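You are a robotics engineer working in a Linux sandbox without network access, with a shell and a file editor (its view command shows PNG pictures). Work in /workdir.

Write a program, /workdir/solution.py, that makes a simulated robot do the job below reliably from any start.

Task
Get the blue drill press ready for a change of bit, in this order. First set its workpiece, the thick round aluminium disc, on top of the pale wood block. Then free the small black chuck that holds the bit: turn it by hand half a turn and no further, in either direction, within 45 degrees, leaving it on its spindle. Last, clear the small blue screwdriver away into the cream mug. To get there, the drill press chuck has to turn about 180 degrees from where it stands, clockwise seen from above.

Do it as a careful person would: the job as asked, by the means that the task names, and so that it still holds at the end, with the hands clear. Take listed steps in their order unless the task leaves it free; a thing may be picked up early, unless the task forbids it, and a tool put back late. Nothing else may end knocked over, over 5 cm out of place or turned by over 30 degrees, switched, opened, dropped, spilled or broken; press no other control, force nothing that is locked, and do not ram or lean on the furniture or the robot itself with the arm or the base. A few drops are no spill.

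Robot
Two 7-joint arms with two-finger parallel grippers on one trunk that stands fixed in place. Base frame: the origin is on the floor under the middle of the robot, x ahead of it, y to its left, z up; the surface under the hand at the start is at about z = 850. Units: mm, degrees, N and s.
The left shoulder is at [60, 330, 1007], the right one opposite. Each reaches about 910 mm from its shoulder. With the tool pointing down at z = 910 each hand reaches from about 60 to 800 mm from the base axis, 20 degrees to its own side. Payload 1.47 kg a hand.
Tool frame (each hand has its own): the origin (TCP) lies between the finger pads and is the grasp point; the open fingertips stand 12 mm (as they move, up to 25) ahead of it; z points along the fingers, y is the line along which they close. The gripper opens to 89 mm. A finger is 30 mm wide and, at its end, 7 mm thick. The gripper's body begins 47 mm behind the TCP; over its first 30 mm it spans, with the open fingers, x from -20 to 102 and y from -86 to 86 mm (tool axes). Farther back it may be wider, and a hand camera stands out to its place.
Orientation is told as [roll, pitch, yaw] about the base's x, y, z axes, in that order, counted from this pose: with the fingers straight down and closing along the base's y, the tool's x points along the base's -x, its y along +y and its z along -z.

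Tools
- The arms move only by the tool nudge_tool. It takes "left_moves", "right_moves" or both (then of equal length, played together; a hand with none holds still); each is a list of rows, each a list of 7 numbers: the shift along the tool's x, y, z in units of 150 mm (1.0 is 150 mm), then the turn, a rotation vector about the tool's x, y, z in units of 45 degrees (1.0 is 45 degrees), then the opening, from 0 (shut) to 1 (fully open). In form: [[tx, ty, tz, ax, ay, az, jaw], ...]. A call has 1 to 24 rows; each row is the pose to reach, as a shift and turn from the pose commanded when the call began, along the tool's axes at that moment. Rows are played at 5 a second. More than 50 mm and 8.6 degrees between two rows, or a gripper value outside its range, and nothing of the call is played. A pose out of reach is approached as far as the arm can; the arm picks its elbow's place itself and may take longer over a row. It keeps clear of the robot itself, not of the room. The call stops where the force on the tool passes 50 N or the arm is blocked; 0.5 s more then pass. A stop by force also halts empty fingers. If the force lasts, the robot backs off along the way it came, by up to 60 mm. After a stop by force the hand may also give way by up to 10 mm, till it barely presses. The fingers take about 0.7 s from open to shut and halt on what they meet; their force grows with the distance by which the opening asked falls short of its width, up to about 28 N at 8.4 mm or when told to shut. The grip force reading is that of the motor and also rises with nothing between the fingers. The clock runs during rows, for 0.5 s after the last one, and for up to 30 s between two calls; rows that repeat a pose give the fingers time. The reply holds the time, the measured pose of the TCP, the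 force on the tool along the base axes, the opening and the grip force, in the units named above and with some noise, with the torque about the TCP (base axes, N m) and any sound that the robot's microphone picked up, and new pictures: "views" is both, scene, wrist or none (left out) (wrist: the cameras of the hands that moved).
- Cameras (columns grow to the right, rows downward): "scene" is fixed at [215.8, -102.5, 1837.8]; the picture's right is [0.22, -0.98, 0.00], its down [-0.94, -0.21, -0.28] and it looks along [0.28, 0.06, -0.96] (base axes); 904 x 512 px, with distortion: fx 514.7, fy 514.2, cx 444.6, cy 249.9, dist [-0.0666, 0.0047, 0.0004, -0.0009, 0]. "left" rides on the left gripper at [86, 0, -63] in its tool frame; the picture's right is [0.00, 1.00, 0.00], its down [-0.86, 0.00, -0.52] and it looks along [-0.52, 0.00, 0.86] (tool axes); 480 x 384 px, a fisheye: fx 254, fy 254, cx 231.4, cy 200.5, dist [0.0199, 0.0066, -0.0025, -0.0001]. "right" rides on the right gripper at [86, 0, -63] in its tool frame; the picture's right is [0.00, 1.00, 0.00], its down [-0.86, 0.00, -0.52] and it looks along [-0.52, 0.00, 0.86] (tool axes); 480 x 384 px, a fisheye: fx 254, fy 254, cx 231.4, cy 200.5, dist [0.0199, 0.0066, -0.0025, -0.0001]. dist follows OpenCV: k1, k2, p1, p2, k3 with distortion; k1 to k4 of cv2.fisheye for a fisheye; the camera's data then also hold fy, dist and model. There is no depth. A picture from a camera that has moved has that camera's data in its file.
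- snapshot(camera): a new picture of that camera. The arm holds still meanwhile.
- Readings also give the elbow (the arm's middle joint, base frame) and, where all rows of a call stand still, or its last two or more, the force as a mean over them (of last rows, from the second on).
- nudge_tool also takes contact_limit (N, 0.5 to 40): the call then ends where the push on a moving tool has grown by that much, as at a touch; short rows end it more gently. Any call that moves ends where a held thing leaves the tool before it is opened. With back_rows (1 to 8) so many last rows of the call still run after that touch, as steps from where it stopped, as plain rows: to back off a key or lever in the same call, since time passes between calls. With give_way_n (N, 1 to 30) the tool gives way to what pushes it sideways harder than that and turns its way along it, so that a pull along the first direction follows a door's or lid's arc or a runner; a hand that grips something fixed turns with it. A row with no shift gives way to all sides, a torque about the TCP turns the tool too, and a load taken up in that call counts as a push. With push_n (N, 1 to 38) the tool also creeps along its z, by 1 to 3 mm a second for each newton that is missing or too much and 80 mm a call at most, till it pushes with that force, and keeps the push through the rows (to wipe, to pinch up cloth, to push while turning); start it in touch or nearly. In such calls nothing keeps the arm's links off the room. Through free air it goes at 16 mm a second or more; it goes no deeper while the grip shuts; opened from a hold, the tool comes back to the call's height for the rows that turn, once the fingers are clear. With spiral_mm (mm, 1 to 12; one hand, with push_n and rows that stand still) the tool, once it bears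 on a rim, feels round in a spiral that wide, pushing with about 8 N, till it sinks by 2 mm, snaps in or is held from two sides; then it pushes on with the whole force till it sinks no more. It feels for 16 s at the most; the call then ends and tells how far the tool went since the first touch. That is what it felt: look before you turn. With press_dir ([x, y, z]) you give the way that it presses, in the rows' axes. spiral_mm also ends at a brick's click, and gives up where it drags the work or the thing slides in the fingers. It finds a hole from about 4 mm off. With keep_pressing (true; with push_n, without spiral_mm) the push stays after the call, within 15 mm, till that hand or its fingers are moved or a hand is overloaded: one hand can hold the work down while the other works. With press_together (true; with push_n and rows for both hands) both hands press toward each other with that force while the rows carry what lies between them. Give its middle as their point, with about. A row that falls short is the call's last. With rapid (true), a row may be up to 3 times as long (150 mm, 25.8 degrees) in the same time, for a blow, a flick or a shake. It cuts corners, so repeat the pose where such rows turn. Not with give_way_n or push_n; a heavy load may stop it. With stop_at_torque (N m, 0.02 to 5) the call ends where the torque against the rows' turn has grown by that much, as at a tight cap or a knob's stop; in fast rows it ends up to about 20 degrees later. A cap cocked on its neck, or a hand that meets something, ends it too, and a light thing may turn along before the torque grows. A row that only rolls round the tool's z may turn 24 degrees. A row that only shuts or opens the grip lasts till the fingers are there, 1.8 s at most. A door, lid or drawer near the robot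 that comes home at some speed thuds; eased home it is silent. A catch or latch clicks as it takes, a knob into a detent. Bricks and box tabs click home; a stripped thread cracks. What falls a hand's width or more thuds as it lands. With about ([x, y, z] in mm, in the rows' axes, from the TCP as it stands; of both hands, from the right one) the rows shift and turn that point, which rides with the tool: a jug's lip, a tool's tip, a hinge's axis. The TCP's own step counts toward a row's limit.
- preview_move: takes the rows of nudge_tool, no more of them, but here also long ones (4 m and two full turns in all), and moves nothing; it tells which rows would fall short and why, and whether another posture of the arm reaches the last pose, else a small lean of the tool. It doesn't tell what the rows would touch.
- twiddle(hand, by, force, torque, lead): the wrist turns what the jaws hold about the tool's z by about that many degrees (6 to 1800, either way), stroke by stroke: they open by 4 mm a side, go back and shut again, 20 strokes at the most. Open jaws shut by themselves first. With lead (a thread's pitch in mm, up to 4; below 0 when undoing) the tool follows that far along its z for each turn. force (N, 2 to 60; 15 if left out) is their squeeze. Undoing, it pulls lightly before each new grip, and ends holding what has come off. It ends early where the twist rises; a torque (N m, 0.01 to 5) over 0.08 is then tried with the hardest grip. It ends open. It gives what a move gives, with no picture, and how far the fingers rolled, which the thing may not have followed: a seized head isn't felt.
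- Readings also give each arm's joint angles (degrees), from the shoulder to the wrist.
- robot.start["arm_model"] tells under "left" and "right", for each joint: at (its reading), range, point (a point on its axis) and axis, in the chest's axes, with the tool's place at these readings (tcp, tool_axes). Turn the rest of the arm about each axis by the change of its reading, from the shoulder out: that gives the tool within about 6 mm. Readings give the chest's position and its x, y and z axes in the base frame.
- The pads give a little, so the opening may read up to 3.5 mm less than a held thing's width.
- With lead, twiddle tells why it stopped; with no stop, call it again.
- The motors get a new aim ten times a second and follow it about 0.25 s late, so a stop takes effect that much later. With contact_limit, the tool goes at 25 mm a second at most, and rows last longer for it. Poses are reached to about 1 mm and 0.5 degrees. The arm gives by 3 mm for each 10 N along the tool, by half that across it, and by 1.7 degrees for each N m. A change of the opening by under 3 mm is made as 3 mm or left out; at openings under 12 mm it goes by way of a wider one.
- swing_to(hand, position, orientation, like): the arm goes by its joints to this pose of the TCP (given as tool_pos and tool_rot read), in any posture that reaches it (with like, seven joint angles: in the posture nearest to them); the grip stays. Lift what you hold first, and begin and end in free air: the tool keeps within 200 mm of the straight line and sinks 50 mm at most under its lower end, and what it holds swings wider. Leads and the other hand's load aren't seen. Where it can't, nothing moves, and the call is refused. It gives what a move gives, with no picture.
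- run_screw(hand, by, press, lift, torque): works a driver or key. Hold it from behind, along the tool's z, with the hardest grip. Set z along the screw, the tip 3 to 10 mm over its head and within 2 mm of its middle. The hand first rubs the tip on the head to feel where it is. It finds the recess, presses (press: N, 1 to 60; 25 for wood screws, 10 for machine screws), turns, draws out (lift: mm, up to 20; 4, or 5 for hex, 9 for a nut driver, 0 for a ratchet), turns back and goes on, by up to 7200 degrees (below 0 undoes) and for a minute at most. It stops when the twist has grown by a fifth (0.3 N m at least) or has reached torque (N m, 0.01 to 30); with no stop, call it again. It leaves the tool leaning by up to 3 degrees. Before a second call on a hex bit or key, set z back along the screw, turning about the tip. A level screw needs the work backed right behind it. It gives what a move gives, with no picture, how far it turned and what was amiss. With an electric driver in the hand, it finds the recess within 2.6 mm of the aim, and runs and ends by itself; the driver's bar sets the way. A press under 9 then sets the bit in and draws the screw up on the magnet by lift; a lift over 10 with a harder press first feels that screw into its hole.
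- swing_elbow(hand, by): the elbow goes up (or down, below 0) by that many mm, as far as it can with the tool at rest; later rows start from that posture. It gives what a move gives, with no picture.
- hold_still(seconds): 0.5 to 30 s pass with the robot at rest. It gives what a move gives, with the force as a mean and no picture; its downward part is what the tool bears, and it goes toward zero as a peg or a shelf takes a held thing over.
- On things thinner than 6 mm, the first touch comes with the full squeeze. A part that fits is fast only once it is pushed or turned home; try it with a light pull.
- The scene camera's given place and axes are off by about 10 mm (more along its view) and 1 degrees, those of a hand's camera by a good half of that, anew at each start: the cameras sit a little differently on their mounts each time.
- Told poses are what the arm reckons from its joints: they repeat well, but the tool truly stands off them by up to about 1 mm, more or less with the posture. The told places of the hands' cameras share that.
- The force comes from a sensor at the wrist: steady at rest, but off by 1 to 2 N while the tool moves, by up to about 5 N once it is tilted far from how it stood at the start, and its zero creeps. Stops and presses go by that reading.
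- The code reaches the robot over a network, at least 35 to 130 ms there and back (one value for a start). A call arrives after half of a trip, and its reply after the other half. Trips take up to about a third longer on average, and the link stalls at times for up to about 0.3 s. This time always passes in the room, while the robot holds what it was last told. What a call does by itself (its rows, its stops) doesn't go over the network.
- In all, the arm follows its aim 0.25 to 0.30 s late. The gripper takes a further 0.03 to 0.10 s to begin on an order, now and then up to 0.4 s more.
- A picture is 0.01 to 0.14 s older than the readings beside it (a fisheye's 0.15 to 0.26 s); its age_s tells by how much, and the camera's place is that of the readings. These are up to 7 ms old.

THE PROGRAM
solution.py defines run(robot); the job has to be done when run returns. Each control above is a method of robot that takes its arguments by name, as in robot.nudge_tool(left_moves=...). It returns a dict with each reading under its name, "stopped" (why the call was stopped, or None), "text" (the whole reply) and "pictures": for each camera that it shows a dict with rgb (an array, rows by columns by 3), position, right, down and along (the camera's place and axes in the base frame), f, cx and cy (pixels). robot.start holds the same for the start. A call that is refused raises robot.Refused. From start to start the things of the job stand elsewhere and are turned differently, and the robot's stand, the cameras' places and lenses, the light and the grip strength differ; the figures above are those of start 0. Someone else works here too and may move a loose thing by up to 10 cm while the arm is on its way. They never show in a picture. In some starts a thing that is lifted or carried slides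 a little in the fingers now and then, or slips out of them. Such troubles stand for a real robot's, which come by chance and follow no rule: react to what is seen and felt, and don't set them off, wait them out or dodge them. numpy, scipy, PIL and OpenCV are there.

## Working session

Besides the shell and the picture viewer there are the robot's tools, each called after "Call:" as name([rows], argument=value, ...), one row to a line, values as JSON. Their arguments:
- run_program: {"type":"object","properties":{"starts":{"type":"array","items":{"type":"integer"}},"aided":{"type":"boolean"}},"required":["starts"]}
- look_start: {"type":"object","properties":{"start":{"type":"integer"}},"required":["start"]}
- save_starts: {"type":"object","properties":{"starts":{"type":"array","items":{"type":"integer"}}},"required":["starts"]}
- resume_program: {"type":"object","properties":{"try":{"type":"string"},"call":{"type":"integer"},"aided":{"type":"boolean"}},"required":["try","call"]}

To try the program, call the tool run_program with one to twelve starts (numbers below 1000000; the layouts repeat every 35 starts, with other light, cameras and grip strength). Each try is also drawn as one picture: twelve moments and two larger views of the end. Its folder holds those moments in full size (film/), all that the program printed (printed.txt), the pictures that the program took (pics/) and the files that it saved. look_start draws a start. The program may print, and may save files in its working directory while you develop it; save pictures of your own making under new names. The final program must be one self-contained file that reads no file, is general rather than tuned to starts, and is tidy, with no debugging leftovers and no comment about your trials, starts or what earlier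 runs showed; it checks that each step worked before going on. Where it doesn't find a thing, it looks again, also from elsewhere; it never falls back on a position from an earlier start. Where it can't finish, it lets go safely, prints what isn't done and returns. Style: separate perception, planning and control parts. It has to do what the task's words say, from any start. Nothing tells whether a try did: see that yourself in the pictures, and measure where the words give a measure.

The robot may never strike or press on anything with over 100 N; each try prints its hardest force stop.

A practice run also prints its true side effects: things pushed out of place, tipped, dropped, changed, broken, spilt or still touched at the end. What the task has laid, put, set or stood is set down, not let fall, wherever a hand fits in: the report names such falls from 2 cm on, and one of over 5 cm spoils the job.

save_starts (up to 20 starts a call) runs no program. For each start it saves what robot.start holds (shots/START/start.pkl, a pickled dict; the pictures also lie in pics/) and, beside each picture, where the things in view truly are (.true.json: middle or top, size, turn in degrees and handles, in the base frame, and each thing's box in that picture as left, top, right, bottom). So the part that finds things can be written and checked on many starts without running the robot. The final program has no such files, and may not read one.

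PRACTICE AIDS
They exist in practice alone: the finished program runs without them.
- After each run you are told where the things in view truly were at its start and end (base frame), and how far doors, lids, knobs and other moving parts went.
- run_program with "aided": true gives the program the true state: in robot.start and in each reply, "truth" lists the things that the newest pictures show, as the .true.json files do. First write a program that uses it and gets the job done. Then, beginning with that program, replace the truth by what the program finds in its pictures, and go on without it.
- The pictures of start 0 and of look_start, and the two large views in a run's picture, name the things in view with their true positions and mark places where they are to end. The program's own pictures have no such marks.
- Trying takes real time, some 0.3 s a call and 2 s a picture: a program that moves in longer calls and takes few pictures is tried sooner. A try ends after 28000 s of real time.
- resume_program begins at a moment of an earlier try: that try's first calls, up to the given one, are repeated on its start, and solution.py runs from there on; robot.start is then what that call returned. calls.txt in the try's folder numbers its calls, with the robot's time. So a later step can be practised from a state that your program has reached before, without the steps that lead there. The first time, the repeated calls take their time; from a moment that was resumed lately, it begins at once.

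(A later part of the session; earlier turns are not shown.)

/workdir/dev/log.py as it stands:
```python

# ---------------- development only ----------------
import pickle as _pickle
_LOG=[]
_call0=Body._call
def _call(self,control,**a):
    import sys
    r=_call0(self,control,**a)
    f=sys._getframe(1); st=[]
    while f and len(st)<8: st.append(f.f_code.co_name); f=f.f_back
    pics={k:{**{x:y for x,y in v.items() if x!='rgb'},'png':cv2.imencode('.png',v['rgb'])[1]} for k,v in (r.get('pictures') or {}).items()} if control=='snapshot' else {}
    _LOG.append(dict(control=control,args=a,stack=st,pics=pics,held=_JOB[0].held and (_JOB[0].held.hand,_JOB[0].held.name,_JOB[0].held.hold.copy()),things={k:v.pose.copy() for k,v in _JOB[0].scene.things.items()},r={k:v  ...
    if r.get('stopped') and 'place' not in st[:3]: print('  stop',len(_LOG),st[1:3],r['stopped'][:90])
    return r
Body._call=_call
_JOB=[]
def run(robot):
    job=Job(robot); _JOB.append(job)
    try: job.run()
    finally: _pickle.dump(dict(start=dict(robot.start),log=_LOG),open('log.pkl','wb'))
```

```bash
cd /workdir && ls -la . src dev && wc -l src/*.py dev/*.py && cat dev/build.sh && cat src/00*.py src/10_geometry.py src/20_shapes.py
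```

```text
.:
total 104
drwxr-xr-x 11 agent agent  4096 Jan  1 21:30 .
drwxr-xr-x 22 root  root   4096 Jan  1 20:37 ..
drwxr-xr-x  2 agent agent  4096 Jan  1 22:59 __pycache__
drwxr-xr-x  2 agent agent  4096 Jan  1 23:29 dev
drwxr-xr-x  2 agent agent  4096 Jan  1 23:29 out
drwxr-xr-x  2 agent agent  4096 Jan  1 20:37 pics
drwxr-xr-x 41 agent agent  4096 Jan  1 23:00 runs
drwxr-xr-x 37 agent agent  4096 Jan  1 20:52 shots
-rw-r--r--  1 agent agent 59019 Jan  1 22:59 solution.py
drwxr-xr-x  2 agent agent  4096 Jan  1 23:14 src
drwxr-xr-x  3 agent agent  4096 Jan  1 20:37 start0
drwxr-xr-x  2 agent agent  4096 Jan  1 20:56 tools

dev:
total 128
drwxr-xr-x  2 agent agent 4096 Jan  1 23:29 .
drwxr-xr-x 11 agent agent 4096 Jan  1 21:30 ..
-rw-r--r--  1 agent agent 2000 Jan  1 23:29 aided.py
-rw-r--r--  1 agent agent 4448 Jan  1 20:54 base.py
-rw-r--r--  1 agent agent  246 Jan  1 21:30 build.sh
-rw-r--r--  1 agent agent 2365 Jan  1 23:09 c1.py
-rw-r--r--  1 agent agent 3204 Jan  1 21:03 calib.py
-rw-r--r--  1 agent agent  784 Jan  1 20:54 e1.py
-rw-r--r--  1 agent agent 2071 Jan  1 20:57 e2.py
-rw-r--r--  1 agent agent 1202 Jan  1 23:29 lib.py
-rw-r--r--  1 agent agent 1040 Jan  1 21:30 log.py
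-rw-r--r--  1 agent agent 1093 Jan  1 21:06 m1.py
-rw-r--r--  1 agent agent 1070 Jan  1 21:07 m2.py
-rw-r--r--  1 agent agent 1277 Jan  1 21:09 m3.py
-rw-r--r--  1 agent agent  279 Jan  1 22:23 mall.sh
-rw-r--r--  1 agent agent 3239 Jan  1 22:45 mock.py
-rw-r--r--  1 agent agent 1054 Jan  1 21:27 o1.py
-rw-r--r--  1 agent agent 1671 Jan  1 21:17 p1.py
-rw-r--r--  1 agent agent  498 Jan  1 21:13 p2.py
-rw-r--r--  1 agent agent  457 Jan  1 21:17 pall.sh
-rw-r--r--  1 agent agent 1765 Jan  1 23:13 per.py
-rw-r--r--  1 agent agent  717 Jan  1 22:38 pm.py
-rw-r--r--  1 agent agent  828 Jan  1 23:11 sl.py
-rw-r--r--  1 agent agent  497 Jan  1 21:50 sw.py
-rw-r--r--  1 agent agent  394 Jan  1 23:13 t1.py
-rw-r--r--  1 agent agent 1338 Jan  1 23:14 t2.py
-rw-r--r--  1 agent agent  757 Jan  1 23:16 t3.py
-rw-r--r--  1 agent agent 1509 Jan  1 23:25 t4.py
-rw-r--r--  1 agent agent 2978 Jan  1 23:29 t5.py
-rw-r--r--  1 agent agent  888 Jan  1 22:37 th.py
-rw-r--r--  1 agent agent 1187 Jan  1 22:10 tr.py

src:
total 100
drwxr-xr-x  2 agent agent  4096 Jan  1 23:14 .
drwxr-xr-x 11 agent agent  4096 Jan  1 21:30 ..
-rw-r--r--  1 agent agent  3359 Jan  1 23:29 10_geometry.py
-rw-r--r--  1 agent agent  8352 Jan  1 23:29 20_shapes.py
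-rw-r--r--  1 agent agent  6817 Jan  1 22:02 30_robot_model.py
-rw-r--r--  1 agent agent 23926 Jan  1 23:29 40_perception.py
-rw-r--r--  1 agent agent 20082 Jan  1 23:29 50_planning.py
-rw-r--r--  1 agent agent  5029 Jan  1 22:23 60_control.py
-rw-r--r--  1 agent agent 13058 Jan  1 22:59 70_job.py
   115 src/10_geometry.py
   171 src/20_shapes.py
   125 src/30_robot_model.py
   450 src/40_perception.py
   426 src/50_planning.py
   109 src/60_control.py
   287 src/70_job.py
    35 dev/aided.py
    82 dev/base.py
    34 dev/c1.py
    48 dev/calib.py
    13 dev/e1.py
    31 dev/e2.py
    16 dev/lib.py
    20 dev/log.py
     9 dev/m1.py
    13 dev/m2.py
    22 dev/m3.py
    48 dev/mock.py
    13 dev/o1.py
    22 dev/p1.py
     9 dev/p2.py
    30 dev/per.py
     8 dev/pm.py
    13 dev/sl.py
     9 dev/sw.py
     6 dev/t1.py
    20 dev/t2.py
    12 dev/t3.py
    18 dev/t4.py
    40 dev/t5.py
    11 dev/th.py
    16 dev/tr.py
  2281 total
cd /workdir
case $1 in
 aided) cat src/[1235]*.py src/[67]*.py dev/aided.py dev/log.py > solution.py;;
 log) cat src/*.py dev/log.py > solution.py;;
 final) cat src/*.py > solution.py;;
esac
python3 -m py_compile solution.py && wc -l solution.py
"""Gets a drill press ready for a change of bit.

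Sets the aluminium disc on the wood block, turns the chuck half a turn clockwise and puts the screwdriver into the
mug. The parts: geometry and shapes, perception, planning, control, the job. Units are mm, degrees and N.
"""
import itertools
import warnings
from dataclasses import dataclass, field, replace

import cv2
import numpy as np
from scipy import ndimage
from scipy.optimize import least_squares
from scipy.sparse.csgraph import dijkstra
from scipy.spatial.transform import Rotation

# ======================================================================================================================
# Geometry
# ======================================================================================================================

HANDS = ("left", "right")
EX, EY, EZ = np.eye(3)
FINGERS_DOWN = np.diag([-1.0, 1.0, -1.0])


class Trouble(Exception):
    """A step did not go as planned."""


def norm(v):
    return np.linalg.norm(v, axis=-1)


def dot(a, b):
    return (a * b).sum(axis=-1)


def unit(v):
    return v / (norm(v)[..., None] + 1e-12)


def turn(vector):
    """The rotation matrix of a rotation vector in degrees."""
    return Rotation.from_rotvec(np.array(vector, float), degrees=True).as_matrix()


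def turn_vector(matrix):
    return Rotation.from_matrix(matrix).as_rotvec(degrees=True)


def frame(position=(0, 0, 0), rotation=np.eye(3)):
    pose = np.eye(4)
    pose[:3, :3], pose[:3, 3] = rotation, position
    return pose


def upright(position, yaw=0.0):
    return frame(position, turn(EZ * yaw))


def yaw_of(pose):
    return np.degrees(np.arctan2(pose[1, 0], pose[0, 0]))


def closing_yaw(tool):
    """The direction, seen from above, of the line along which the fingers close."""
    return np.degrees(np.arctan2(tool[1, 1], tool[0, 1]))


def wrapped(angle, period=360.0):
    return (angle + period / 2) % period - period / 2


def shifted(pose, by):
    return frame(by) @ pose


def moved(pose, points):
    return points @ pose[:3, :3].T + pose[:3, 3]


def moved_balls(pose, balls):
    return np.column_stack([moved(pose, balls[:, :3]), balls[:, 3]])


def riding(poses, points):
    """The same points moved with each of many poses; further columns, such as radii, are left out."""
    return points[:, :3] @ poses[:, :3, :3].transpose(0, 2, 1) + poses[:, None, :3, 3]


def inverse(pose):
    return np.linalg.inv(pose)


def leaning(heading, tilt, spin=0.0):
    """Tool axes with the fingers leaning from straight down towards a heading; with no spin the camera trails."""
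    return turn(EZ * heading) @ turn(-EY * tilt) @ FINGERS_DOWN @ turn(EZ * spin)


def gap_between(a, b):
    """Distance and angle between two poses."""
    return norm(a[:3, 3] - b[:3, 3]), norm(turn_vector(a[:3, :3].T @ b[:3, :3]))


def sampled(poses, step, angle):
    """The poses after the first along straight lines through the given ones, at most a step and an angle apart."""
    samples = []
    for a, b in zip(poses, poses[1:]):
        spin = turn_vector(a[:3, :3].T @ b[:3, :3])
        count = max(1, int(np.ceil(max(norm(b[:3, 3] - a[:3, 3]) / step, norm(spin) / angle))))
        for share in np.arange(1, count + 1) / count:
            samples.append(frame(a[:3, 3] + share * (b[:3, 3] - a[:3, 3]), a[:3, :3] @ turn(share * spin)))
    return samples


# ======================================================================================================================
# Shapes of the things
# ======================================================================================================================

BENCH_Z = 850.0


class Box:
    """A box with rounded edges between two corners."""

    def __init__(self, low, high, rounding=0.0, colour=None):
        self.low, self.high = np.array(low, float), np.array(high, float)
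        self.centre, self.core = (self.low + self.high) / 2, (self.high - self.low) / 2 - rounding
        self.rounding, self.colour = rounding, colour

    def distance(self, points):
        out = np.abs(points - self.centre) - self.core
        return norm(np.maximum(out, 0)) + np.minimum(out.max(axis=-1), 0) - self.rounding

    def outline(self, eye, step):
        """Points on the edges that the eye can make out, and the normals there, outward and across the sight."""
        points, normals = [np.zeros((0, 3))], [np.zeros((0, 3))]
        eye = eye - self.centre
        for (i, j, k), a, b in itertools.product(((0, 1, 2), (1, 2, 0), (2, 0, 1)), (-1, 1), (-1, 1)):
            corner = np.zeros(3)
            corner[j], corner[k] = a * self.core[j], b * self.core[k]
            sight = eye - corner
            if shows(self, a * sight[j] > self.rounding, b * sight[k] > self.rounding):
                normal = unit(np.cross(np.eye(3)[i], sight))
                normal *= np.copysign(1, a * normal[j] + b * normal[k])
                along = spread(2 * self.core[i], step)[:, None] * 2 - 1
                points.append(self.centre + corner + normal * self.rounding + along * self.core[i] * np.eye(3)[i])
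                normals.append(np.tile(normal, (len(along), 1)))
        return np.concatenate(points), np.concatenate(normals)


class Rod:
    """A cylinder or cone between two points; with a wall it is a cup, open at its end."""

    def __init__(self, start, end, radius, end_radius=None, colour=None, wall=None, floor=0.0):
        self.start, self.end = np.array(start, float), np.array(end, float)
        self.radii = (radius, end_radius or radius)
        self.axis, self.length = unit(self.end - self.start), norm(self.end - self.start)
        self.colour, self.wall, self.floor = colour, wall, floor
        reach = max(self.radii) * np.sqrt(1 - self.axis ** 2)
        self.low, self.high = np.minimum(self.start, self.end) - reach, np.maximum(self.start, self.end) + reach

    def distance(self, points):
        offset = points - self.start
        along = offset @ self.axis
        radial = np.sqrt(np.maximum((offset * offset).sum(axis=-1) - along ** 2, 0))
        side = radial - np.interp(along, (0, self.length), self.radii)
        if self.wall:
            side = np.maximum(side, np.minimum(-side - self.wall, along - self.floor))
        cap = np.abs(along - self.length / 2) - self.length / 2
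        return np.hypot(np.maximum(side, 0), np.maximum(cap, 0)) + np.minimum(np.maximum(side, cap), 0)

    def outline(self, eye, step):
        """Points on both flanks and round both rims, and the normals there, outward and across the sight."""
        u = unit(np.cross(self.axis, eye - self.start))
        v = np.cross(u, self.axis)
        sine = min(0.9, self.radii[0] / abs((eye - self.start) @ v))
        share = spread(self.length, step)[:, None]
        points, normals = [], []
        for side in (-1, 1):
            normal = side * u * np.sqrt(1 - sine ** 2) + v * sine
            points.append(self.start + share * self.length * self.axis + normal * np.interp(share, (0, 1), self.radii))
            normals.append(np.tile(normal, (len(share), 1)))
        for centre, radius, out in ((self.start, self.radii[0], -self.axis), (self.end, self.radii[1], self.axis)):
            angles = 2 * np.pi * spread(2 * np.pi * radius, step)[:, None]
            radial = u * np.cos(angles) + v * np.sin(angles)
            sight = eye - centre - radius * radial
            facing, normal = dot(sight, radial) > 0, unit(np.cross(np.cross(self.axis, radial), sight))
            inset = facing[:, None] * self.wall if self.wall and centre is self.end else 0
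            seen = shows(self, facing, sight @ out > 0)
            points.append((centre + (radius - inset) * radial)[seen])
            normals.append((normal * np.copysign(1, dot(normal, radial + out))[:, None])[seen])
        return np.concatenate(points), np.concatenate(normals)


def shows(solid, one_face_seen, other_face_seen):
    """A painted solid is told by its silhouette, any other by each edge in sight."""
    return one_face_seen | other_face_seen if solid.colour == "any" else one_face_seen != other_face_seen


def spread(length, step):
    count = max(2, round(length / step))
    return (np.arange(count) + 0.5) / count


@dataclass(eq=False)
class Thing:
    name: str
    solids: tuple
    pose: np.ndarray = field(default_factory=frame)

    def at(self, pose):
        return replace(self, pose=pose)

    @property
    def position(self):
        return self.pose[:3, 3]

    def distance(self, points, limit=60.0):
        """Signed distance of points from the thing, cut off at a limit."""
        local = moved(inverse(self.pose), points)
        low = np.min([solid.low for solid in self.solids], axis=0) - limit
        high = np.max([solid.high for solid in self.solids], axis=0) + limit
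        near = ((local > low) & (local < high)).all(axis=-1)
        result = np.full(near.shape, limit)
        if near.any():
            local = local[near]
            result[near] = np.minimum(np.min([solid.distance(local) for solid in self.solids], axis=0), limit)
        return result


PRESS_TABLE = 35.0
CHUCK_TOP, CHUCK_WIDTH, CHUCK_FLAT = 167.0, 22.0, 30.0
DISC_WIDTH, DISC_HEIGHT = 52.0, 24.0
BLOCK_SIZE = np.array([160.0, 60.0, 43.0])
MUG_RADIUS, MUG_HEIGHT, MUG_WALL, MUG_FLOOR = 39.0, 95.0, 4.0, 8.0
HANDLE_LENGTH, HANDLE_WIDTH, SHAFT_LENGTH = 69.0, 11.0, 51.0
DRIVER_TIP = EX * (HANDLE_LENGTH / 2 + SHAFT_LENGTH)

# The origin of the press is on the bench under its spindle, with x towards the column.
PRESS = Thing("drill press", (
    Box((-80, -85, 0), (160, 85, PRESS_TABLE), 6, "teal"),
    Box((-40, -42, 250), (160, 42, 345), 10, "teal"),
    Rod((0, 0, 135), (0, 0, CHUCK_TOP), 6.5, 11, "black"),
    Rod((-88, -75, 190), (-148, -75, 190), 13, colour="red"),
    Rod((0, 0, CHUCK_TOP), (0, 0, 250), 11),
    Rod((0, 0, 84), (0, 0, 135), 2),
    Rod((-15, 0, 190), (-15, -79, 190), 5),
    Rod((-15, -75, 190), (-88, -75, 190), 5),
    Rod((-40, 0, 293), (-60, 0, 293), 9),
    Rod((130, 0, 35), (130, 0, 250), 15),
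    Rod((115, 0, 345), (115, 0, 480), 45),
    Box((-72, -38, 30), (72, -33, 38)),
    Box((-72, 33, 30), (72, 38, 38)),
    Box((-72, -38, 30), (-67, 38, 38)),
    Box((67, -38, 30), (72, 38, 38)),
    Box((-55, -100, 0), (-30, 100, 20)),
    Box((110, -100, 0), (135, 100, 20)),
))
# Spaces in the press's frame that the arms keep out of: behind and above it, and, before they have looked, wherever
# things may stand.
BACKDROP = Thing("backdrop", (Box((130, -1500, 0), (600, 1500, 1200)), Box((40, -1500, 440), (600, 1500, 1200))))
UNSEEN = Thing("unseen", (Box((-380, -600, 0), (300, 900, 110)), Box((-50, -600, 0), (300, 900, 330))))
DISC = Thing("disc", (Rod(-EZ * DISC_HEIGHT / 2, EZ * DISC_HEIGHT / 2, DISC_WIDTH / 2, colour="any"),))
BLOCK = Thing("block", (Box(BLOCK_SIZE * (-0.5, -0.5, 0), BLOCK_SIZE * (0.5, 0.5, 1), 1, "any"),))
# The mug's handle is on its x side.
MUG = Thing("mug", (
    Rod((0, 0, 0), (0, 0, MUG_HEIGHT), MUG_RADIUS, colour="any", wall=MUG_WALL, floor=MUG_FLOOR),
    Box((37, -7, 22), (77, 7, 88), 6),
))
# The screwdriver's origin is the middle of its handle, with x towards the tip.
DRIVER = Thing("screwdriver", (
    Rod(-EX * HANDLE_LENGTH / 2, EX * HANDLE_LENGTH / 2, HANDLE_WIDTH / 2, colour="blue"),
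    Rod(EX * HANDLE_LENGTH / 2, DRIVER_TIP, 1.5),
))

SHAPES = {thing.name: thing for thing in (DISC, BLOCK, MUG, DRIVER)}

# Balls (x, y, z, radius) that fill the things which are carried.
NO_LOAD = np.zeros((0, 4))
FILLING = {
    DISC.name: np.array([(15 * np.cos(a), 15 * np.sin(a), 0, 10) for a in np.arange(8) * np.pi / 4]),
    DRIVER.name: np.array([(x, 0, 0, 4.5 if x < 30 else 1.5) for x in np.linspace(-28, DRIVER_TIP[0] - 2, 12)]),
}

cat: 'src/00*.py': No such file or directory
```

```bash
cd /workdir && cat src/40_perception.py
```

```text
# ======================================================================================================================
# Perception
# ======================================================================================================================

# A tint is log brightness, log red over green and log blue over green, each counted from the wood of the bench.
USUAL_BENCH = np.array([4.72, 0.2, -0.35])
PAINTS = {  # tint and its spread
    "teal": ((-0.15, -0.42, 0.45), (0.7, 0.18, 0.18)),
    "red": ((-0.8, 1.35, 0.1), (0.8, 0.5, 0.4)),
    "black": ((-1.6, -0.2, 0.3), (0.7, 0.5, 0.5)),
    "blue": ((-0.5, -0.7, 1.1), (0.9, 0.45, 0.33)),
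    "cream": ((0.35, -0.11, 0.14), (0.55, 0.12, 0.14)),
    "pale wood": ((0.25, -0.04, -0.02), (0.45, 0.12, 0.12)),
    "aluminium": ((0.05, -0.08, 0.22), (0.6, 0.13, 0.13)),
}
FISHEYE_FIELD = np.radians(61)


def likeness(tints, paint):
    middle, spread_of = np.array(paint, np.float32)
    return np.exp(-0.5 * (((tints - middle) / spread_of) ** 2).sum(axis=-1))


def mean_of_seen(values, axis, least=1):
    """The mean of the values that are not NaN; with fewer than the least count, the missing ones count as zero."""
    return np.nansum(values, axis=axis) / np.maximum(np.isfinite(values).sum(axis=axis), least)


@dataclass(eq=False)
class Camera:
    """What is learnt about a camera: how it sits off its told mount (shift, turn), and its colour cast."""
    doubt: np.ndarray
    mount: np.ndarray = field(default_factory=lambda: np.zeros(6))
    bench: np.ndarray = field(default_factory=USUAL_BENCH.copy)


class View:
    """A picture as tints, NaN where the robot hides the room."""

    def __init__(self, camera, picture, robot_balls):
        axes = np.column_stack([picture[name] for name in ("right", "down", "along")])
        self.camera, self.told = camera, frame(picture["position"], Rotation.from_matrix(axes).as_matrix())
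        self.focal = np.array([picture["f"], picture.get("fy", picture["f"])])
        self.centre = np.array([picture["cx"], picture["cy"]])
        self.bend, self.fisheye = np.array(picture.get("dist", np.zeros(5))), picture.get("model") == "fisheye"
        logs = np.log(cv2.GaussianBlur(picture["rgb"].astype(np.float32), (0, 0), 0.7) + 6)
        self.image = np.dstack([logs.mean(axis=2), logs[..., 0] - logs[..., 1], logs[..., 2] - logs[..., 1]])
        self.image[self._covered(robot_balls)] = np.nan

    @property
    def pose(self):
        return self.told @ frame(self.camera.mount[:3], turn(self.camera.mount[3:]))

    @property
    def eye(self):
        return self.pose[:3, 3]

    def pixel_size(self, points):
        return norm(points - self.eye) / self.focal[0]

    def project(self, points, field_angle=FISHEYE_FIELD):
        x, y, z = np.moveaxis(moved(inverse(self.pose), points), -1, 0)
        k, off_axis = self.bend, np.hypot(x, y) + 1e-9
        angle = np.arctan2(off_axis, z)
        if self.fisheye:
            scale = angle * np.polyval([*k[3::-1], 1], angle ** 2) / off_axis
            u, v = x * scale, y * scale
        else:
            x, y = x / np.maximum(z, 1), y / np.maximum(z, 1)
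            r2 = x * x + y * y
            scale = np.polyval([k[4], k[1], k[0], 1], r2) + 2 * (k[2] * y + k[3] * x)
            u, v = x * scale + k[3] * r2, y * scale + k[2] * r2
        return np.where(angle[..., None] < field_angle, np.stack([u, v], axis=-1) * self.focal + self.centre, -1e4)

    def tints(self, points):
        pixels = self.project(points).astype(np.float32).reshape(-1, 2)
        rows = np.resize(pixels, (len(pixels) // 1024 + 1, 1024, 2))
        values = cv2.remap(self.image, rows, None, cv2.INTER_LINEAR, borderValue=(np.nan,) * 3)
        return values.reshape(-1, 3)[:len(pixels)].reshape(points.shape) - self.camera.bench.astype(np.float32)

    def _covered(self, balls):
        mask = np.zeros(self.image.shape[:2], np.uint8)
        ring = np.linspace(0, 2 * np.pi, 12, endpoint=False)[:, None]
        for *centre, radius in balls:
            sight = centre - self.eye
            if norm(sight) > radius + 5 and sight @ self.pose[:3, 2] > 0.2 * norm(sight):
                u = unit(np.cross(sight, self.pose[:3, 0]))
                rim = (u * np.cos(ring) + np.cross(unit(sight), u) * np.sin(ring)) / np.sqrt(1 - (radius / norm(sight)) ** 2)
                pixels = self.project(centre + rim * radius, np.radians(120 if self.fisheye else 75))
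                if (pixels > -1e4).all():
                    cv2.fillConvexPoly(mask, pixels.round().astype(np.int32), 1)
        return mask > 0

    def in_sight(self, points, things):
        """Which points no thing stands in front of."""
        rays = points[:, None] + unit(self.eye - points)[:, None] * (2.5 + np.arange(45) ** 1.55)[:, None]
        short_of_eye = norm(rays - points[:, None]) < norm(self.eye - points)[:, None]
        clear = np.ones(len(points), bool)
        for thing in things:
            clear &= ~((thing.distance(rays, 1.0) < -0.3) & short_of_eye).any(axis=1)
        return clear


# ---- Fitting shapes to the edges in pictures ----

EDGE_WEIGHTS = np.array([1.0, 2.0, 2.0], np.float32)
FAINT_EDGE = 0.07


@dataclass
class Edges:
    """A thing's outline in one view: how far, in pixels, the picture's edges lie off it, and how plain they are."""
    view: View
    thing: Thing
    points: np.ndarray
    normals: np.ndarray
    offsets: np.ndarray
    plainness: np.ndarray

    @property
    def slack(self):
        return np.hypot(0.7, 0.5 / self.view.pixel_size(self.points))

    @property
    def matches(self):
        return (np.abs(self.offsets) < 2 * self.slack) * self.plainness


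def find_edges(view, thing, things, reach):
    """Looks across the outline for the nearest plain edge, up to a reach in mm."""
    pixel = view.pixel_size(thing.position)
    eye = moved(inverse(thing.pose), view.eye)
    parts = [(solid.colour, *solid.outline(eye, max(2.0, 3.5 * pixel))) for solid in thing.solids if solid.colour]
    colours = np.concatenate([[colour] * len(points) for colour, points, _ in parts])
    points = moved(thing.pose, np.concatenate([part[1] for part in parts]))
    normals = np.concatenate([part[2] for part in parts]) @ thing.pose[:3, :3].T
    half = int(np.clip(reach / pixel, 3, 30))
    steps = np.arange(-half - 3, half + 4)
    tints = view.tints(points[:, None] + (normals * view.pixel_size(points)[:, None])[:, None] * steps[:, None])
    seen = np.isfinite(tints[:, half:half + 7]).all(axis=(1, 2))
    seen[seen] = view.in_sight(points[seen], things)
    points, normals, colours, tints = points[seen], normals[seen], colours[seen], tints[seen]

    change = np.nan_to_num(norm((tints[:, 3:-1] - tints[:, 1:-3]) * EDGE_WEIGHTS))
    before, here, after = change[:, :-2], change[:, 1:-1], change[:, 2:]
    plainness = (here >= np.maximum(before, after)) * here ** 2 / (here ** 2 + FAINT_EDGE ** 2)
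    for colour in set(colours) & set(PAINTS):
        alike = np.nan_to_num(likeness(tints[colours == colour], PAINTS[colour]), nan=0.5)
        plainness[colours == colour] *= np.clip(2 * (alike[:, 1:-5] - alike[:, 5:-1]), 0, 1)
    best = np.arange(len(points)), (plainness * np.exp(-(steps[3:-3] / half) ** 2)).argmax(axis=1)
    fraction = (after - before)[best] / (2 * (2 * here - before - after)[best] + 1e-6)
    return Edges(view, thing, points, normals, best[1] - half + np.clip(fraction, -0.5, 0.5), plainness[best])


def fit(things, views, others, reaches, cameras=(), doubt=(10, 10, 0.05, 0.01, 0.01, 10)):
    """Moves things, and the mounts of the given cameras, until the outlines lie on the edges in the views."""
    things, cameras = list(things), list(cameras)
    firmness = np.concatenate([doubt] * len(things) + [camera.doubt for camera in cameras]) ** -2.0
    state = np.concatenate([np.zeros(6 * len(things))] + [camera.mount for camera in cameras])
    for reach in reaches:
        rows, offsets, slacks, weights, spans = [], [], [], [], []
        for (index, thing), view in itertools.product(enumerate(things), views):
            edges = find_edges(view, thing, things + others, reach)
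            pixel, axes = view.pixel_size(edges.points), view.pose[:3, :3]
            slopes = np.zeros((len(pixel), len(things) + len(cameras), 6))
            slopes[:, index] = np.hstack([edges.normals, np.radians(np.cross(edges.points - thing.position, edges.normals))])
            if view.camera in cameras:
                lever = np.radians(np.cross(edges.points - view.eye, edges.normals))
                slopes[:, len(things) + cameras.index(view.camera)] = -np.hstack([edges.normals @ axes, lever @ axes])
            rows.append(slopes.reshape(len(pixel), len(state)) / pixel[:, None])
            offsets.append(edges.offsets)
            slacks.append(edges.slack)
            weights.append(edges.plainness / edges.slack ** 2 / 4)
            spans.append(np.maximum(reach / pixel / 3, edges.slack))
        rows, offsets, slacks, weights, spans = map(np.concatenate, (rows, offsets, slacks, weights, spans))
        step = np.zeros(len(state))
        for narrowing in (2, 1, 1, 0.5, 0.5):
            trusted = rows.T * weights / (1 + ((offsets - rows @ step) / np.maximum(spans * narrowing, slacks)) ** 2)
            step = np.linalg.solve(trusted @ rows + np.diag(firmness), trusted @ offsets - firmness * state)
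        state += step
        for index, (thing, change) in enumerate(zip(things, step.reshape(-1, 6))):
            things[index] = thing.at(frame(thing.position + change[:3], turn(change[3:]) @ thing.pose[:3, :3]))
        for camera, mount in zip(cameras, state.reshape(-1, 6)[len(things):]):
            camera.mount = mount.copy()
    return things


# ---- Searching ----

def grid(*ranges):
    return np.stack(np.meshgrid(*ranges, indexing="ij"), axis=-1)


def search_press(views, around, reach, step):
    """The pose of the press that puts its painted parts on their colours best, and how well, from 0 to 1."""
    table = grid((-65, -20, 25), (-70, -50, 50, 70), [PRESS_TABLE - 3]).reshape(-1, 3)
    head = grid((-25, 20, 70), (-28, 28), (265, 330)).reshape(-1, 3)
    handle = grid((-138, -118, -98), [-75], [190]).reshape(-1, 3)
    beside = np.array([(-105, y, 0) for y in (-60, 0, 60)] + [(x, y, 0) for x in (-70, 10) for y in (-110, 110)])
    places = grid(*(np.arange(-span, span + 1, step) for span in reach), [0]).reshape(-1, 3) + around
    best = (0.0, None)
    for yaw in np.arange(-24, 25, np.clip(step / 2, 3, 8)):
        def painted(points, colour):
            points = places[:, None] + moved(upright((0, 0, 0), yaw), points)
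            return mean_of_seen(np.hstack([likeness(view.tints(points), PAINTS[colour]) for view in views]), 1, 3)

        score = (painted(table, "teal") + painted(head, "teal") + painted(handle, "red") - painted(beside, "teal")) / 3
        if score.max() > best[0]:
            best = (score.max(), upright(places[score.argmax()], yaw))
    return best


@dataclass
class Rest:
    """A way in which a loose thing lies on a level support, and the face by which it shows from above."""
    shape: Thing
    pose: np.ndarray
    face_height: float
    paint: tuple
    yaws: range = range(1)


RESTS = (
    Rest(BLOCK, frame(), BLOCK_SIZE[2] - 1, PAINTS["pale wood"], range(0, 180, 5)),
    Rest(MUG, frame(), MUG_HEIGHT - 1, PAINTS["cream"]),
    Rest(DISC, frame(EZ * DISC_HEIGHT / 2), DISC_HEIGHT - 1, PAINTS["aluminium"]),
    Rest(DRIVER, frame(EZ * HANDLE_WIDTH / 2), HANDLE_WIDTH / 2, PAINTS["blue"], range(0, 180, 10)),
)
CELL = 2.0


def edge_field(image):
    """Edges as complex numbers: their length tells how plain, their angle is twice the edge's direction."""
    across, along = np.gradient(image, axis=(0, 1))
    tensor = ((across + 1j * along) ** 2).sum(axis=-1)
    return tensor * (1 / (np.abs(tensor) + (FAINT_EDGE / 2) ** 2))


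def correlated(image, kernel):
    return cv2.filter2D(image.astype(np.float32), -1, kernel.astype(np.float32), borderType=cv2.BORDER_CONSTANT)


def search_plane(rest, views, centre, reach):
    """Likely places of a thing that rests at the centre's height, with scores, the best first.

    The views are laid on the plane of its face and compared with the face's edges and paint."""
    cells = centre + grid(*(np.arange(-span, span, CELL) for span in reach), [rest.face_height])[:, :, 0]
    edges, alike = [], []
    for view in views:
        tints = view.tints(cells)
        tints[unit(view.eye - cells)[..., 2] < 0.25] = np.nan
        edges.append(edge_field(tints * EDGE_WEIGHTS))
        alike.append(likeness(tints, rest.paint))
    edges, alike = mean_of_seen(np.array(edges), 0), mean_of_seen(np.array(alike), 0)
    patch = grid(*[np.arange(-45, 46) * CELL] * 2, [rest.face_height])[:, :, 0]
    scores = []
    for yaw in rest.yaws:
        local = moved(inverse(upright((0, 0, 0), yaw) @ rest.pose), patch)
        face = np.clip(0.5 - rest.shape.solids[0].distance(local) / CELL, 0, 1)
        border = edge_field(ndimage.gaussian_filter(face, 0.6)[..., None] / 8)
        on_edges = (correlated(edges.real, border.real) + correlated(edges.imag, border.imag)) / np.abs(border).sum()
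        scores.append(np.maximum(on_edges, 0) * correlated(alike, face) / face.sum())
    best, yaws = np.max(scores, axis=0), np.array(rest.yaws)[np.argmax(scores, axis=0)]
    peaks = (best == ndimage.maximum_filter(best, 15)) & (best > 0.1)
    found = [(score, rest.shape.at(upright(cell - EZ * rest.face_height, yaw) @ rest.pose))
             for score, cell, yaw in zip(best[peaks], cells[peaks], yaws[peaks])]
    return sorted(found, key=lambda pair: -pair[0])


def shaft_plainness(driver, views, others):
    """How plainly a thin line runs on from the handle where the shaft should be."""
    shaft = grid(np.linspace(HANDLE_LENGTH / 2 + 8, DRIVER_TIP[0] - 6, 12), [0], [0]).reshape(-1, 3)
    shaft, total = moved(driver.pose, shaft), 0.0
    for view in views:
        across = unit(np.cross(driver.pose[:3, 0], view.eye - shaft[6]))
        flank = 2 + 1.5 * view.pixel_size(shaft[6])
        offsets = grid(np.linspace(-2, 2, 9), (-flank, 0, flank)).sum(axis=-1)
        tints = view.tints(shaft[:, None, None] + offsets[..., None] * across)
        tints = tints[np.isfinite(tints).all(axis=(1, 2, 3)) & view.in_sight(shaft, others)]
        if len(tints) > 5:
            left, right = (np.median(tints[:, :, 1] - tints[:, :, side], axis=0) * EDGE_WEIGHTS for side in (0, 2))
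            total += np.sqrt(np.maximum(dot(left, right), 0)).max()
    return total


def handle_plainness(mug, views, others):
    """How plainly the loop of the mug's handle stands out from what lies to both sides of it."""
    angles = np.radians(np.linspace(-60, 70, 10))[:, None]
    loop = moved(mug.pose, EX * (39 + 33 * np.cos(angles)) + EZ * (55 + 27 * np.sin(angles)))
    along = (EZ * np.cos(angles) - EX * np.sin(angles)) @ mug.pose[:3, :3].T
    contrasts = []
    for view in views:
        across = unit(np.cross(along, view.eye - loop)) * 11
        on, left, right = (view.tints(loop + by) for by in (0, across, -across))
        contrast = np.sqrt(np.clip(dot((on - left) * EDGE_WEIGHTS, (on - right) * EDGE_WEIGHTS), 0, 0.1))
        contrasts.append(np.where(view.in_sight(loop, others), contrast * likeness(on, PAINTS["cream"]), np.nan))
    return mean_of_seen(np.array(contrasts), None, 10)


class Clutter:
    """Whatever else stands on the bench: space that is dark in all views, or, low down, unlike the bench in all."""
    CELL = 8.0

    def __init__(self, views, press, known):
        self.corner = press.position + (-320, -240, 6)
        cells = self.corner + grid(range(62), range(112), range(44)) * self.CELL
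        seen = dark = strange = 0
        for view in views:
            tints = view.tints(cells)
            seen += np.isfinite(tints[..., 0])
            dark += (tints[..., 0] < -0.6) & (norm(tints[..., 1:] - PAINTS["black"][0][1:]) < 0.27)
            strange += norm(tints[..., 1:]) > 0.2
        filled = (dark >= 3) & (dark >= 0.8 * seen)
        filled[..., :2] |= ((strange >= 2) & (strange >= 0.8 * seen))[..., :2]
        for thing in known:
            filled[filled] = thing.distance(cells[filled]) > 25
        labels = ndimage.label(filled, np.ones((3, 3, 3)))[0]
        filled &= np.bincount(labels.ravel())[labels] > np.where(np.arange(44) < 2, 1, 25)
        filled = np.maximum.accumulate(filled[..., ::-1], axis=2)[..., ::-1]
        self.gaps = (ndimage.distance_transform_edt(~filled) - 1) * self.CELL

    def distance(self, points):
        places = (points - self.corner) / self.CELL
        inside = np.clip(places, 0, np.array(self.gaps.shape) - 1)
        gaps = ndimage.map_coordinates(self.gaps, np.moveaxis(inside, -1, 0), order=1)
        return np.where((places == inside).all(axis=-1), gaps, np.hypot(np.maximum(gaps, 0), norm(places - inside) * self.CELL))


# ---- Keeping track ----

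@dataclass
class Sighting:
    """A thing as fitted to some views: the length of its outline in sight, in points, and the share found there."""
    thing: Thing
    points: int
    match: float

    @property
    def in_view(self):
        return self.points >= 16

    @property
    def sure(self):
        return self.in_view and self.match > 0.6


def sighting(guess, views, others, reaches=(8, 4, 2, 2)):
    thing, = fit([guess], views, others, reaches, doubt=(10, 10, 0.3, 0.01, 0.01, 10))
    matches = np.concatenate([find_edges(view, thing, [thing] + others, 2).matches for view in views])
    level = shifted(thing.pose, EZ * (guess.position[2] - thing.position[2]))
    return Sighting(thing.at(level), len(matches), mean_of_seen(matches, 0))


class Scene:
    """Where the things are, as the cameras tell."""

    def __init__(self, body):
        self.body = body
        self.cameras = {name: Camera(np.repeat((5, 0.6), 3) * (2 if name == "scene" else 1)) for name in (*HANDS, "scene")}
        self.press, self.clutter = None, None
        self.things, self.lost = {}, set(SHAPES)

    def view(self, camera, picture=None, load=NO_LOAD):
        picture = picture or self.body.picture(camera)
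        balls = [load + (0, 0, 0, 5)]
        for hand, arm in self.body.arms.items():
            centres, radii = arm.link_balls(self.body.joints(hand))
            own = np.concatenate([finger_balls(self.body.opening(hand)), palm_balls(self.body.opening(hand))])
            balls += [np.column_stack([centres[0], radii + 10]), moved_balls(self.body.pose(hand), own) + (0, 0, 0, 4)]
        return View(self.cameras[camera], picture, np.concatenate(balls))

    def spot_press(self, views):
        """Finds the press roughly, by its colours."""
        score, pose = search_press(views, np.array([750, 0, BENCH_Z]), (300, 450), 15)
        self.press = PRESS.at(pose) if score > 0.5 else None

    def take_stock(self, views):
        """Measures the cameras and all things together in views from several sides."""
        bench = moved(self.press.pose, grid(range(-300, -100, 15), range(-200, 400, 15), [0]).reshape(-1, 3))
        for camera in self.cameras.values():
            tints = np.concatenate([view.tints(bench) for view in views if view.camera is camera])
            if np.isfinite(tints[:, 0]).sum() > 100:
                camera.bench = camera.bench + np.nanmedian(tints, axis=0)
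        pose = search_press([view for view in views if view.fisheye], self.press.position, (48, 48), 6)[1]
        self.press, = fit([PRESS.at(pose)], views, [], (35, 25, 15, 8, 5, 3), self.cameras.values())
        self.things, self.lost = {}, set(SHAPES)
        self.follow(views)
        self.press, *things = fit([self.press, *self.things.values()], views, [], (6, 3, 3), self.cameras.values())
        self.things = {thing.name: thing for thing in things}
        if not sighting(self.press, views, things, ()).sure:
            raise Trouble("the drill press does not show clearly")
        self.clutter = Clutter(views, self.press, [self.press, *things])

    def others(self, name):
        return [self.press] + [thing for thing in self.things.values() if thing.name != name]

    def follow(self, views, names=tuple(SHAPES), closely=None):
        """Checks things against new views and searches for those that aren't where they were.

        Changes within the error of a distant view are taken over only for the thing that is watched closely."""
        for name in sorted(names, key=[rest.shape.name for rest in RESTS].index):
            known = self.things.get(name)
            there = known and sighting(known, views, self.others(name))
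            seen = there if there and there.sure else self._search(name, views)
            if seen:
                self.lost.discard(name)
                if seen is not there or name == closely or gap_between(seen.thing.pose, known.pose)[0] > 4:
                    self.things[name] = self._turned_right(seen.thing, views, None if seen is not there else known)
            elif there and there.in_view:
                self.lost.add(name)

    def _search(self, name, views):
        """Searches round the place where the thing was, or else the whole bench, on all that may bear it."""
        known, candidates = self.things.get(name), []
        centre, reach = (known.position, (200, 200)) if known else (self.press.position + (-110, 120, 0), (320, 470))
        supports = [(self.press, PRESS_TABLE), (self.things.get(BLOCK.name), BLOCK_SIZE[2])]
        supports = [(thing, height) for thing, height in supports if thing and thing.name != name]
        for rest, level in itertools.product(RESTS, [0] + [height for _, height in supports]):
            if rest.shape.name == name:
                for score, guess in search_plane(rest, views, np.array([*centre[:2], BENCH_Z + level]), reach):
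                    under = np.array([[*guess.position[:2], BENCH_Z + 15]])
                    if level == max([0] + [height for thing, height in supports if thing.distance(under)[0] < 0]):
                        candidates.append((score, guess))
        candidates.sort(key=lambda pair: -pair[0])
        rated = [(score, sighting(guess, views, self.others(name))) for score, guess in candidates[:4]]
        self.debug = [(round(score, 2), seen.points, round(float(seen.match), 2), seen.thing.position.round()) for score, seen in rated]
        return max((seen for score, seen in rated if seen.sure and score > 0.2), key=lambda seen: seen.match, default=None)

    def _turned_right(self, thing, views, known):
        """Settles what the outline leaves open: which way the screwdriver points, and where the mug's handle is."""
        others = self.others(thing.name)
        if thing.name == DRIVER.name:
            ways = [thing, thing.at(thing.pose @ upright((0, 0, 0), 180))]
            ahead, behind = (shaft_plainness(way, views, others) for way in ways)
            return ways[int(behind > (2 * ahead + 0.15 if known else ahead))]
        if thing.name == MUG.name and not known:
            others.append(replace(thing, solids=thing.solids[:1]))
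            return max((thing.at(upright(thing.position, yaw)) for yaw in range(0, 360, 8)),
                       key=lambda mug: handle_plainness(mug, views, others))
        return thing

    def driver_in_mug(self, views):
        """How well the views show the blue handle where it would be with the tip in the mug, from 0 to 1."""
        mug = self.things[MUG.name]
        spots = grid(*[np.arange(-32, 33, 4)] * 2, [0]).reshape(-1, 3)
        spots = mug.position + spots[norm(spots) < 33]
        tips, mouths = spots[::3, None] + EZ * MUG_FLOOR, spots[None] + EZ * MUG_HEIGHT
        handles = tips[:, :, None] + unit(mouths - tips)[:, :, None] * (SHAFT_LENGTH + np.linspace(35, 64, 6))[:, None]
        alike = np.concatenate([likeness(view.tints(handles), PAINTS["blue"]) for view in views], axis=-1)
        return mean_of_seen(alike, -1, 5).max()
```

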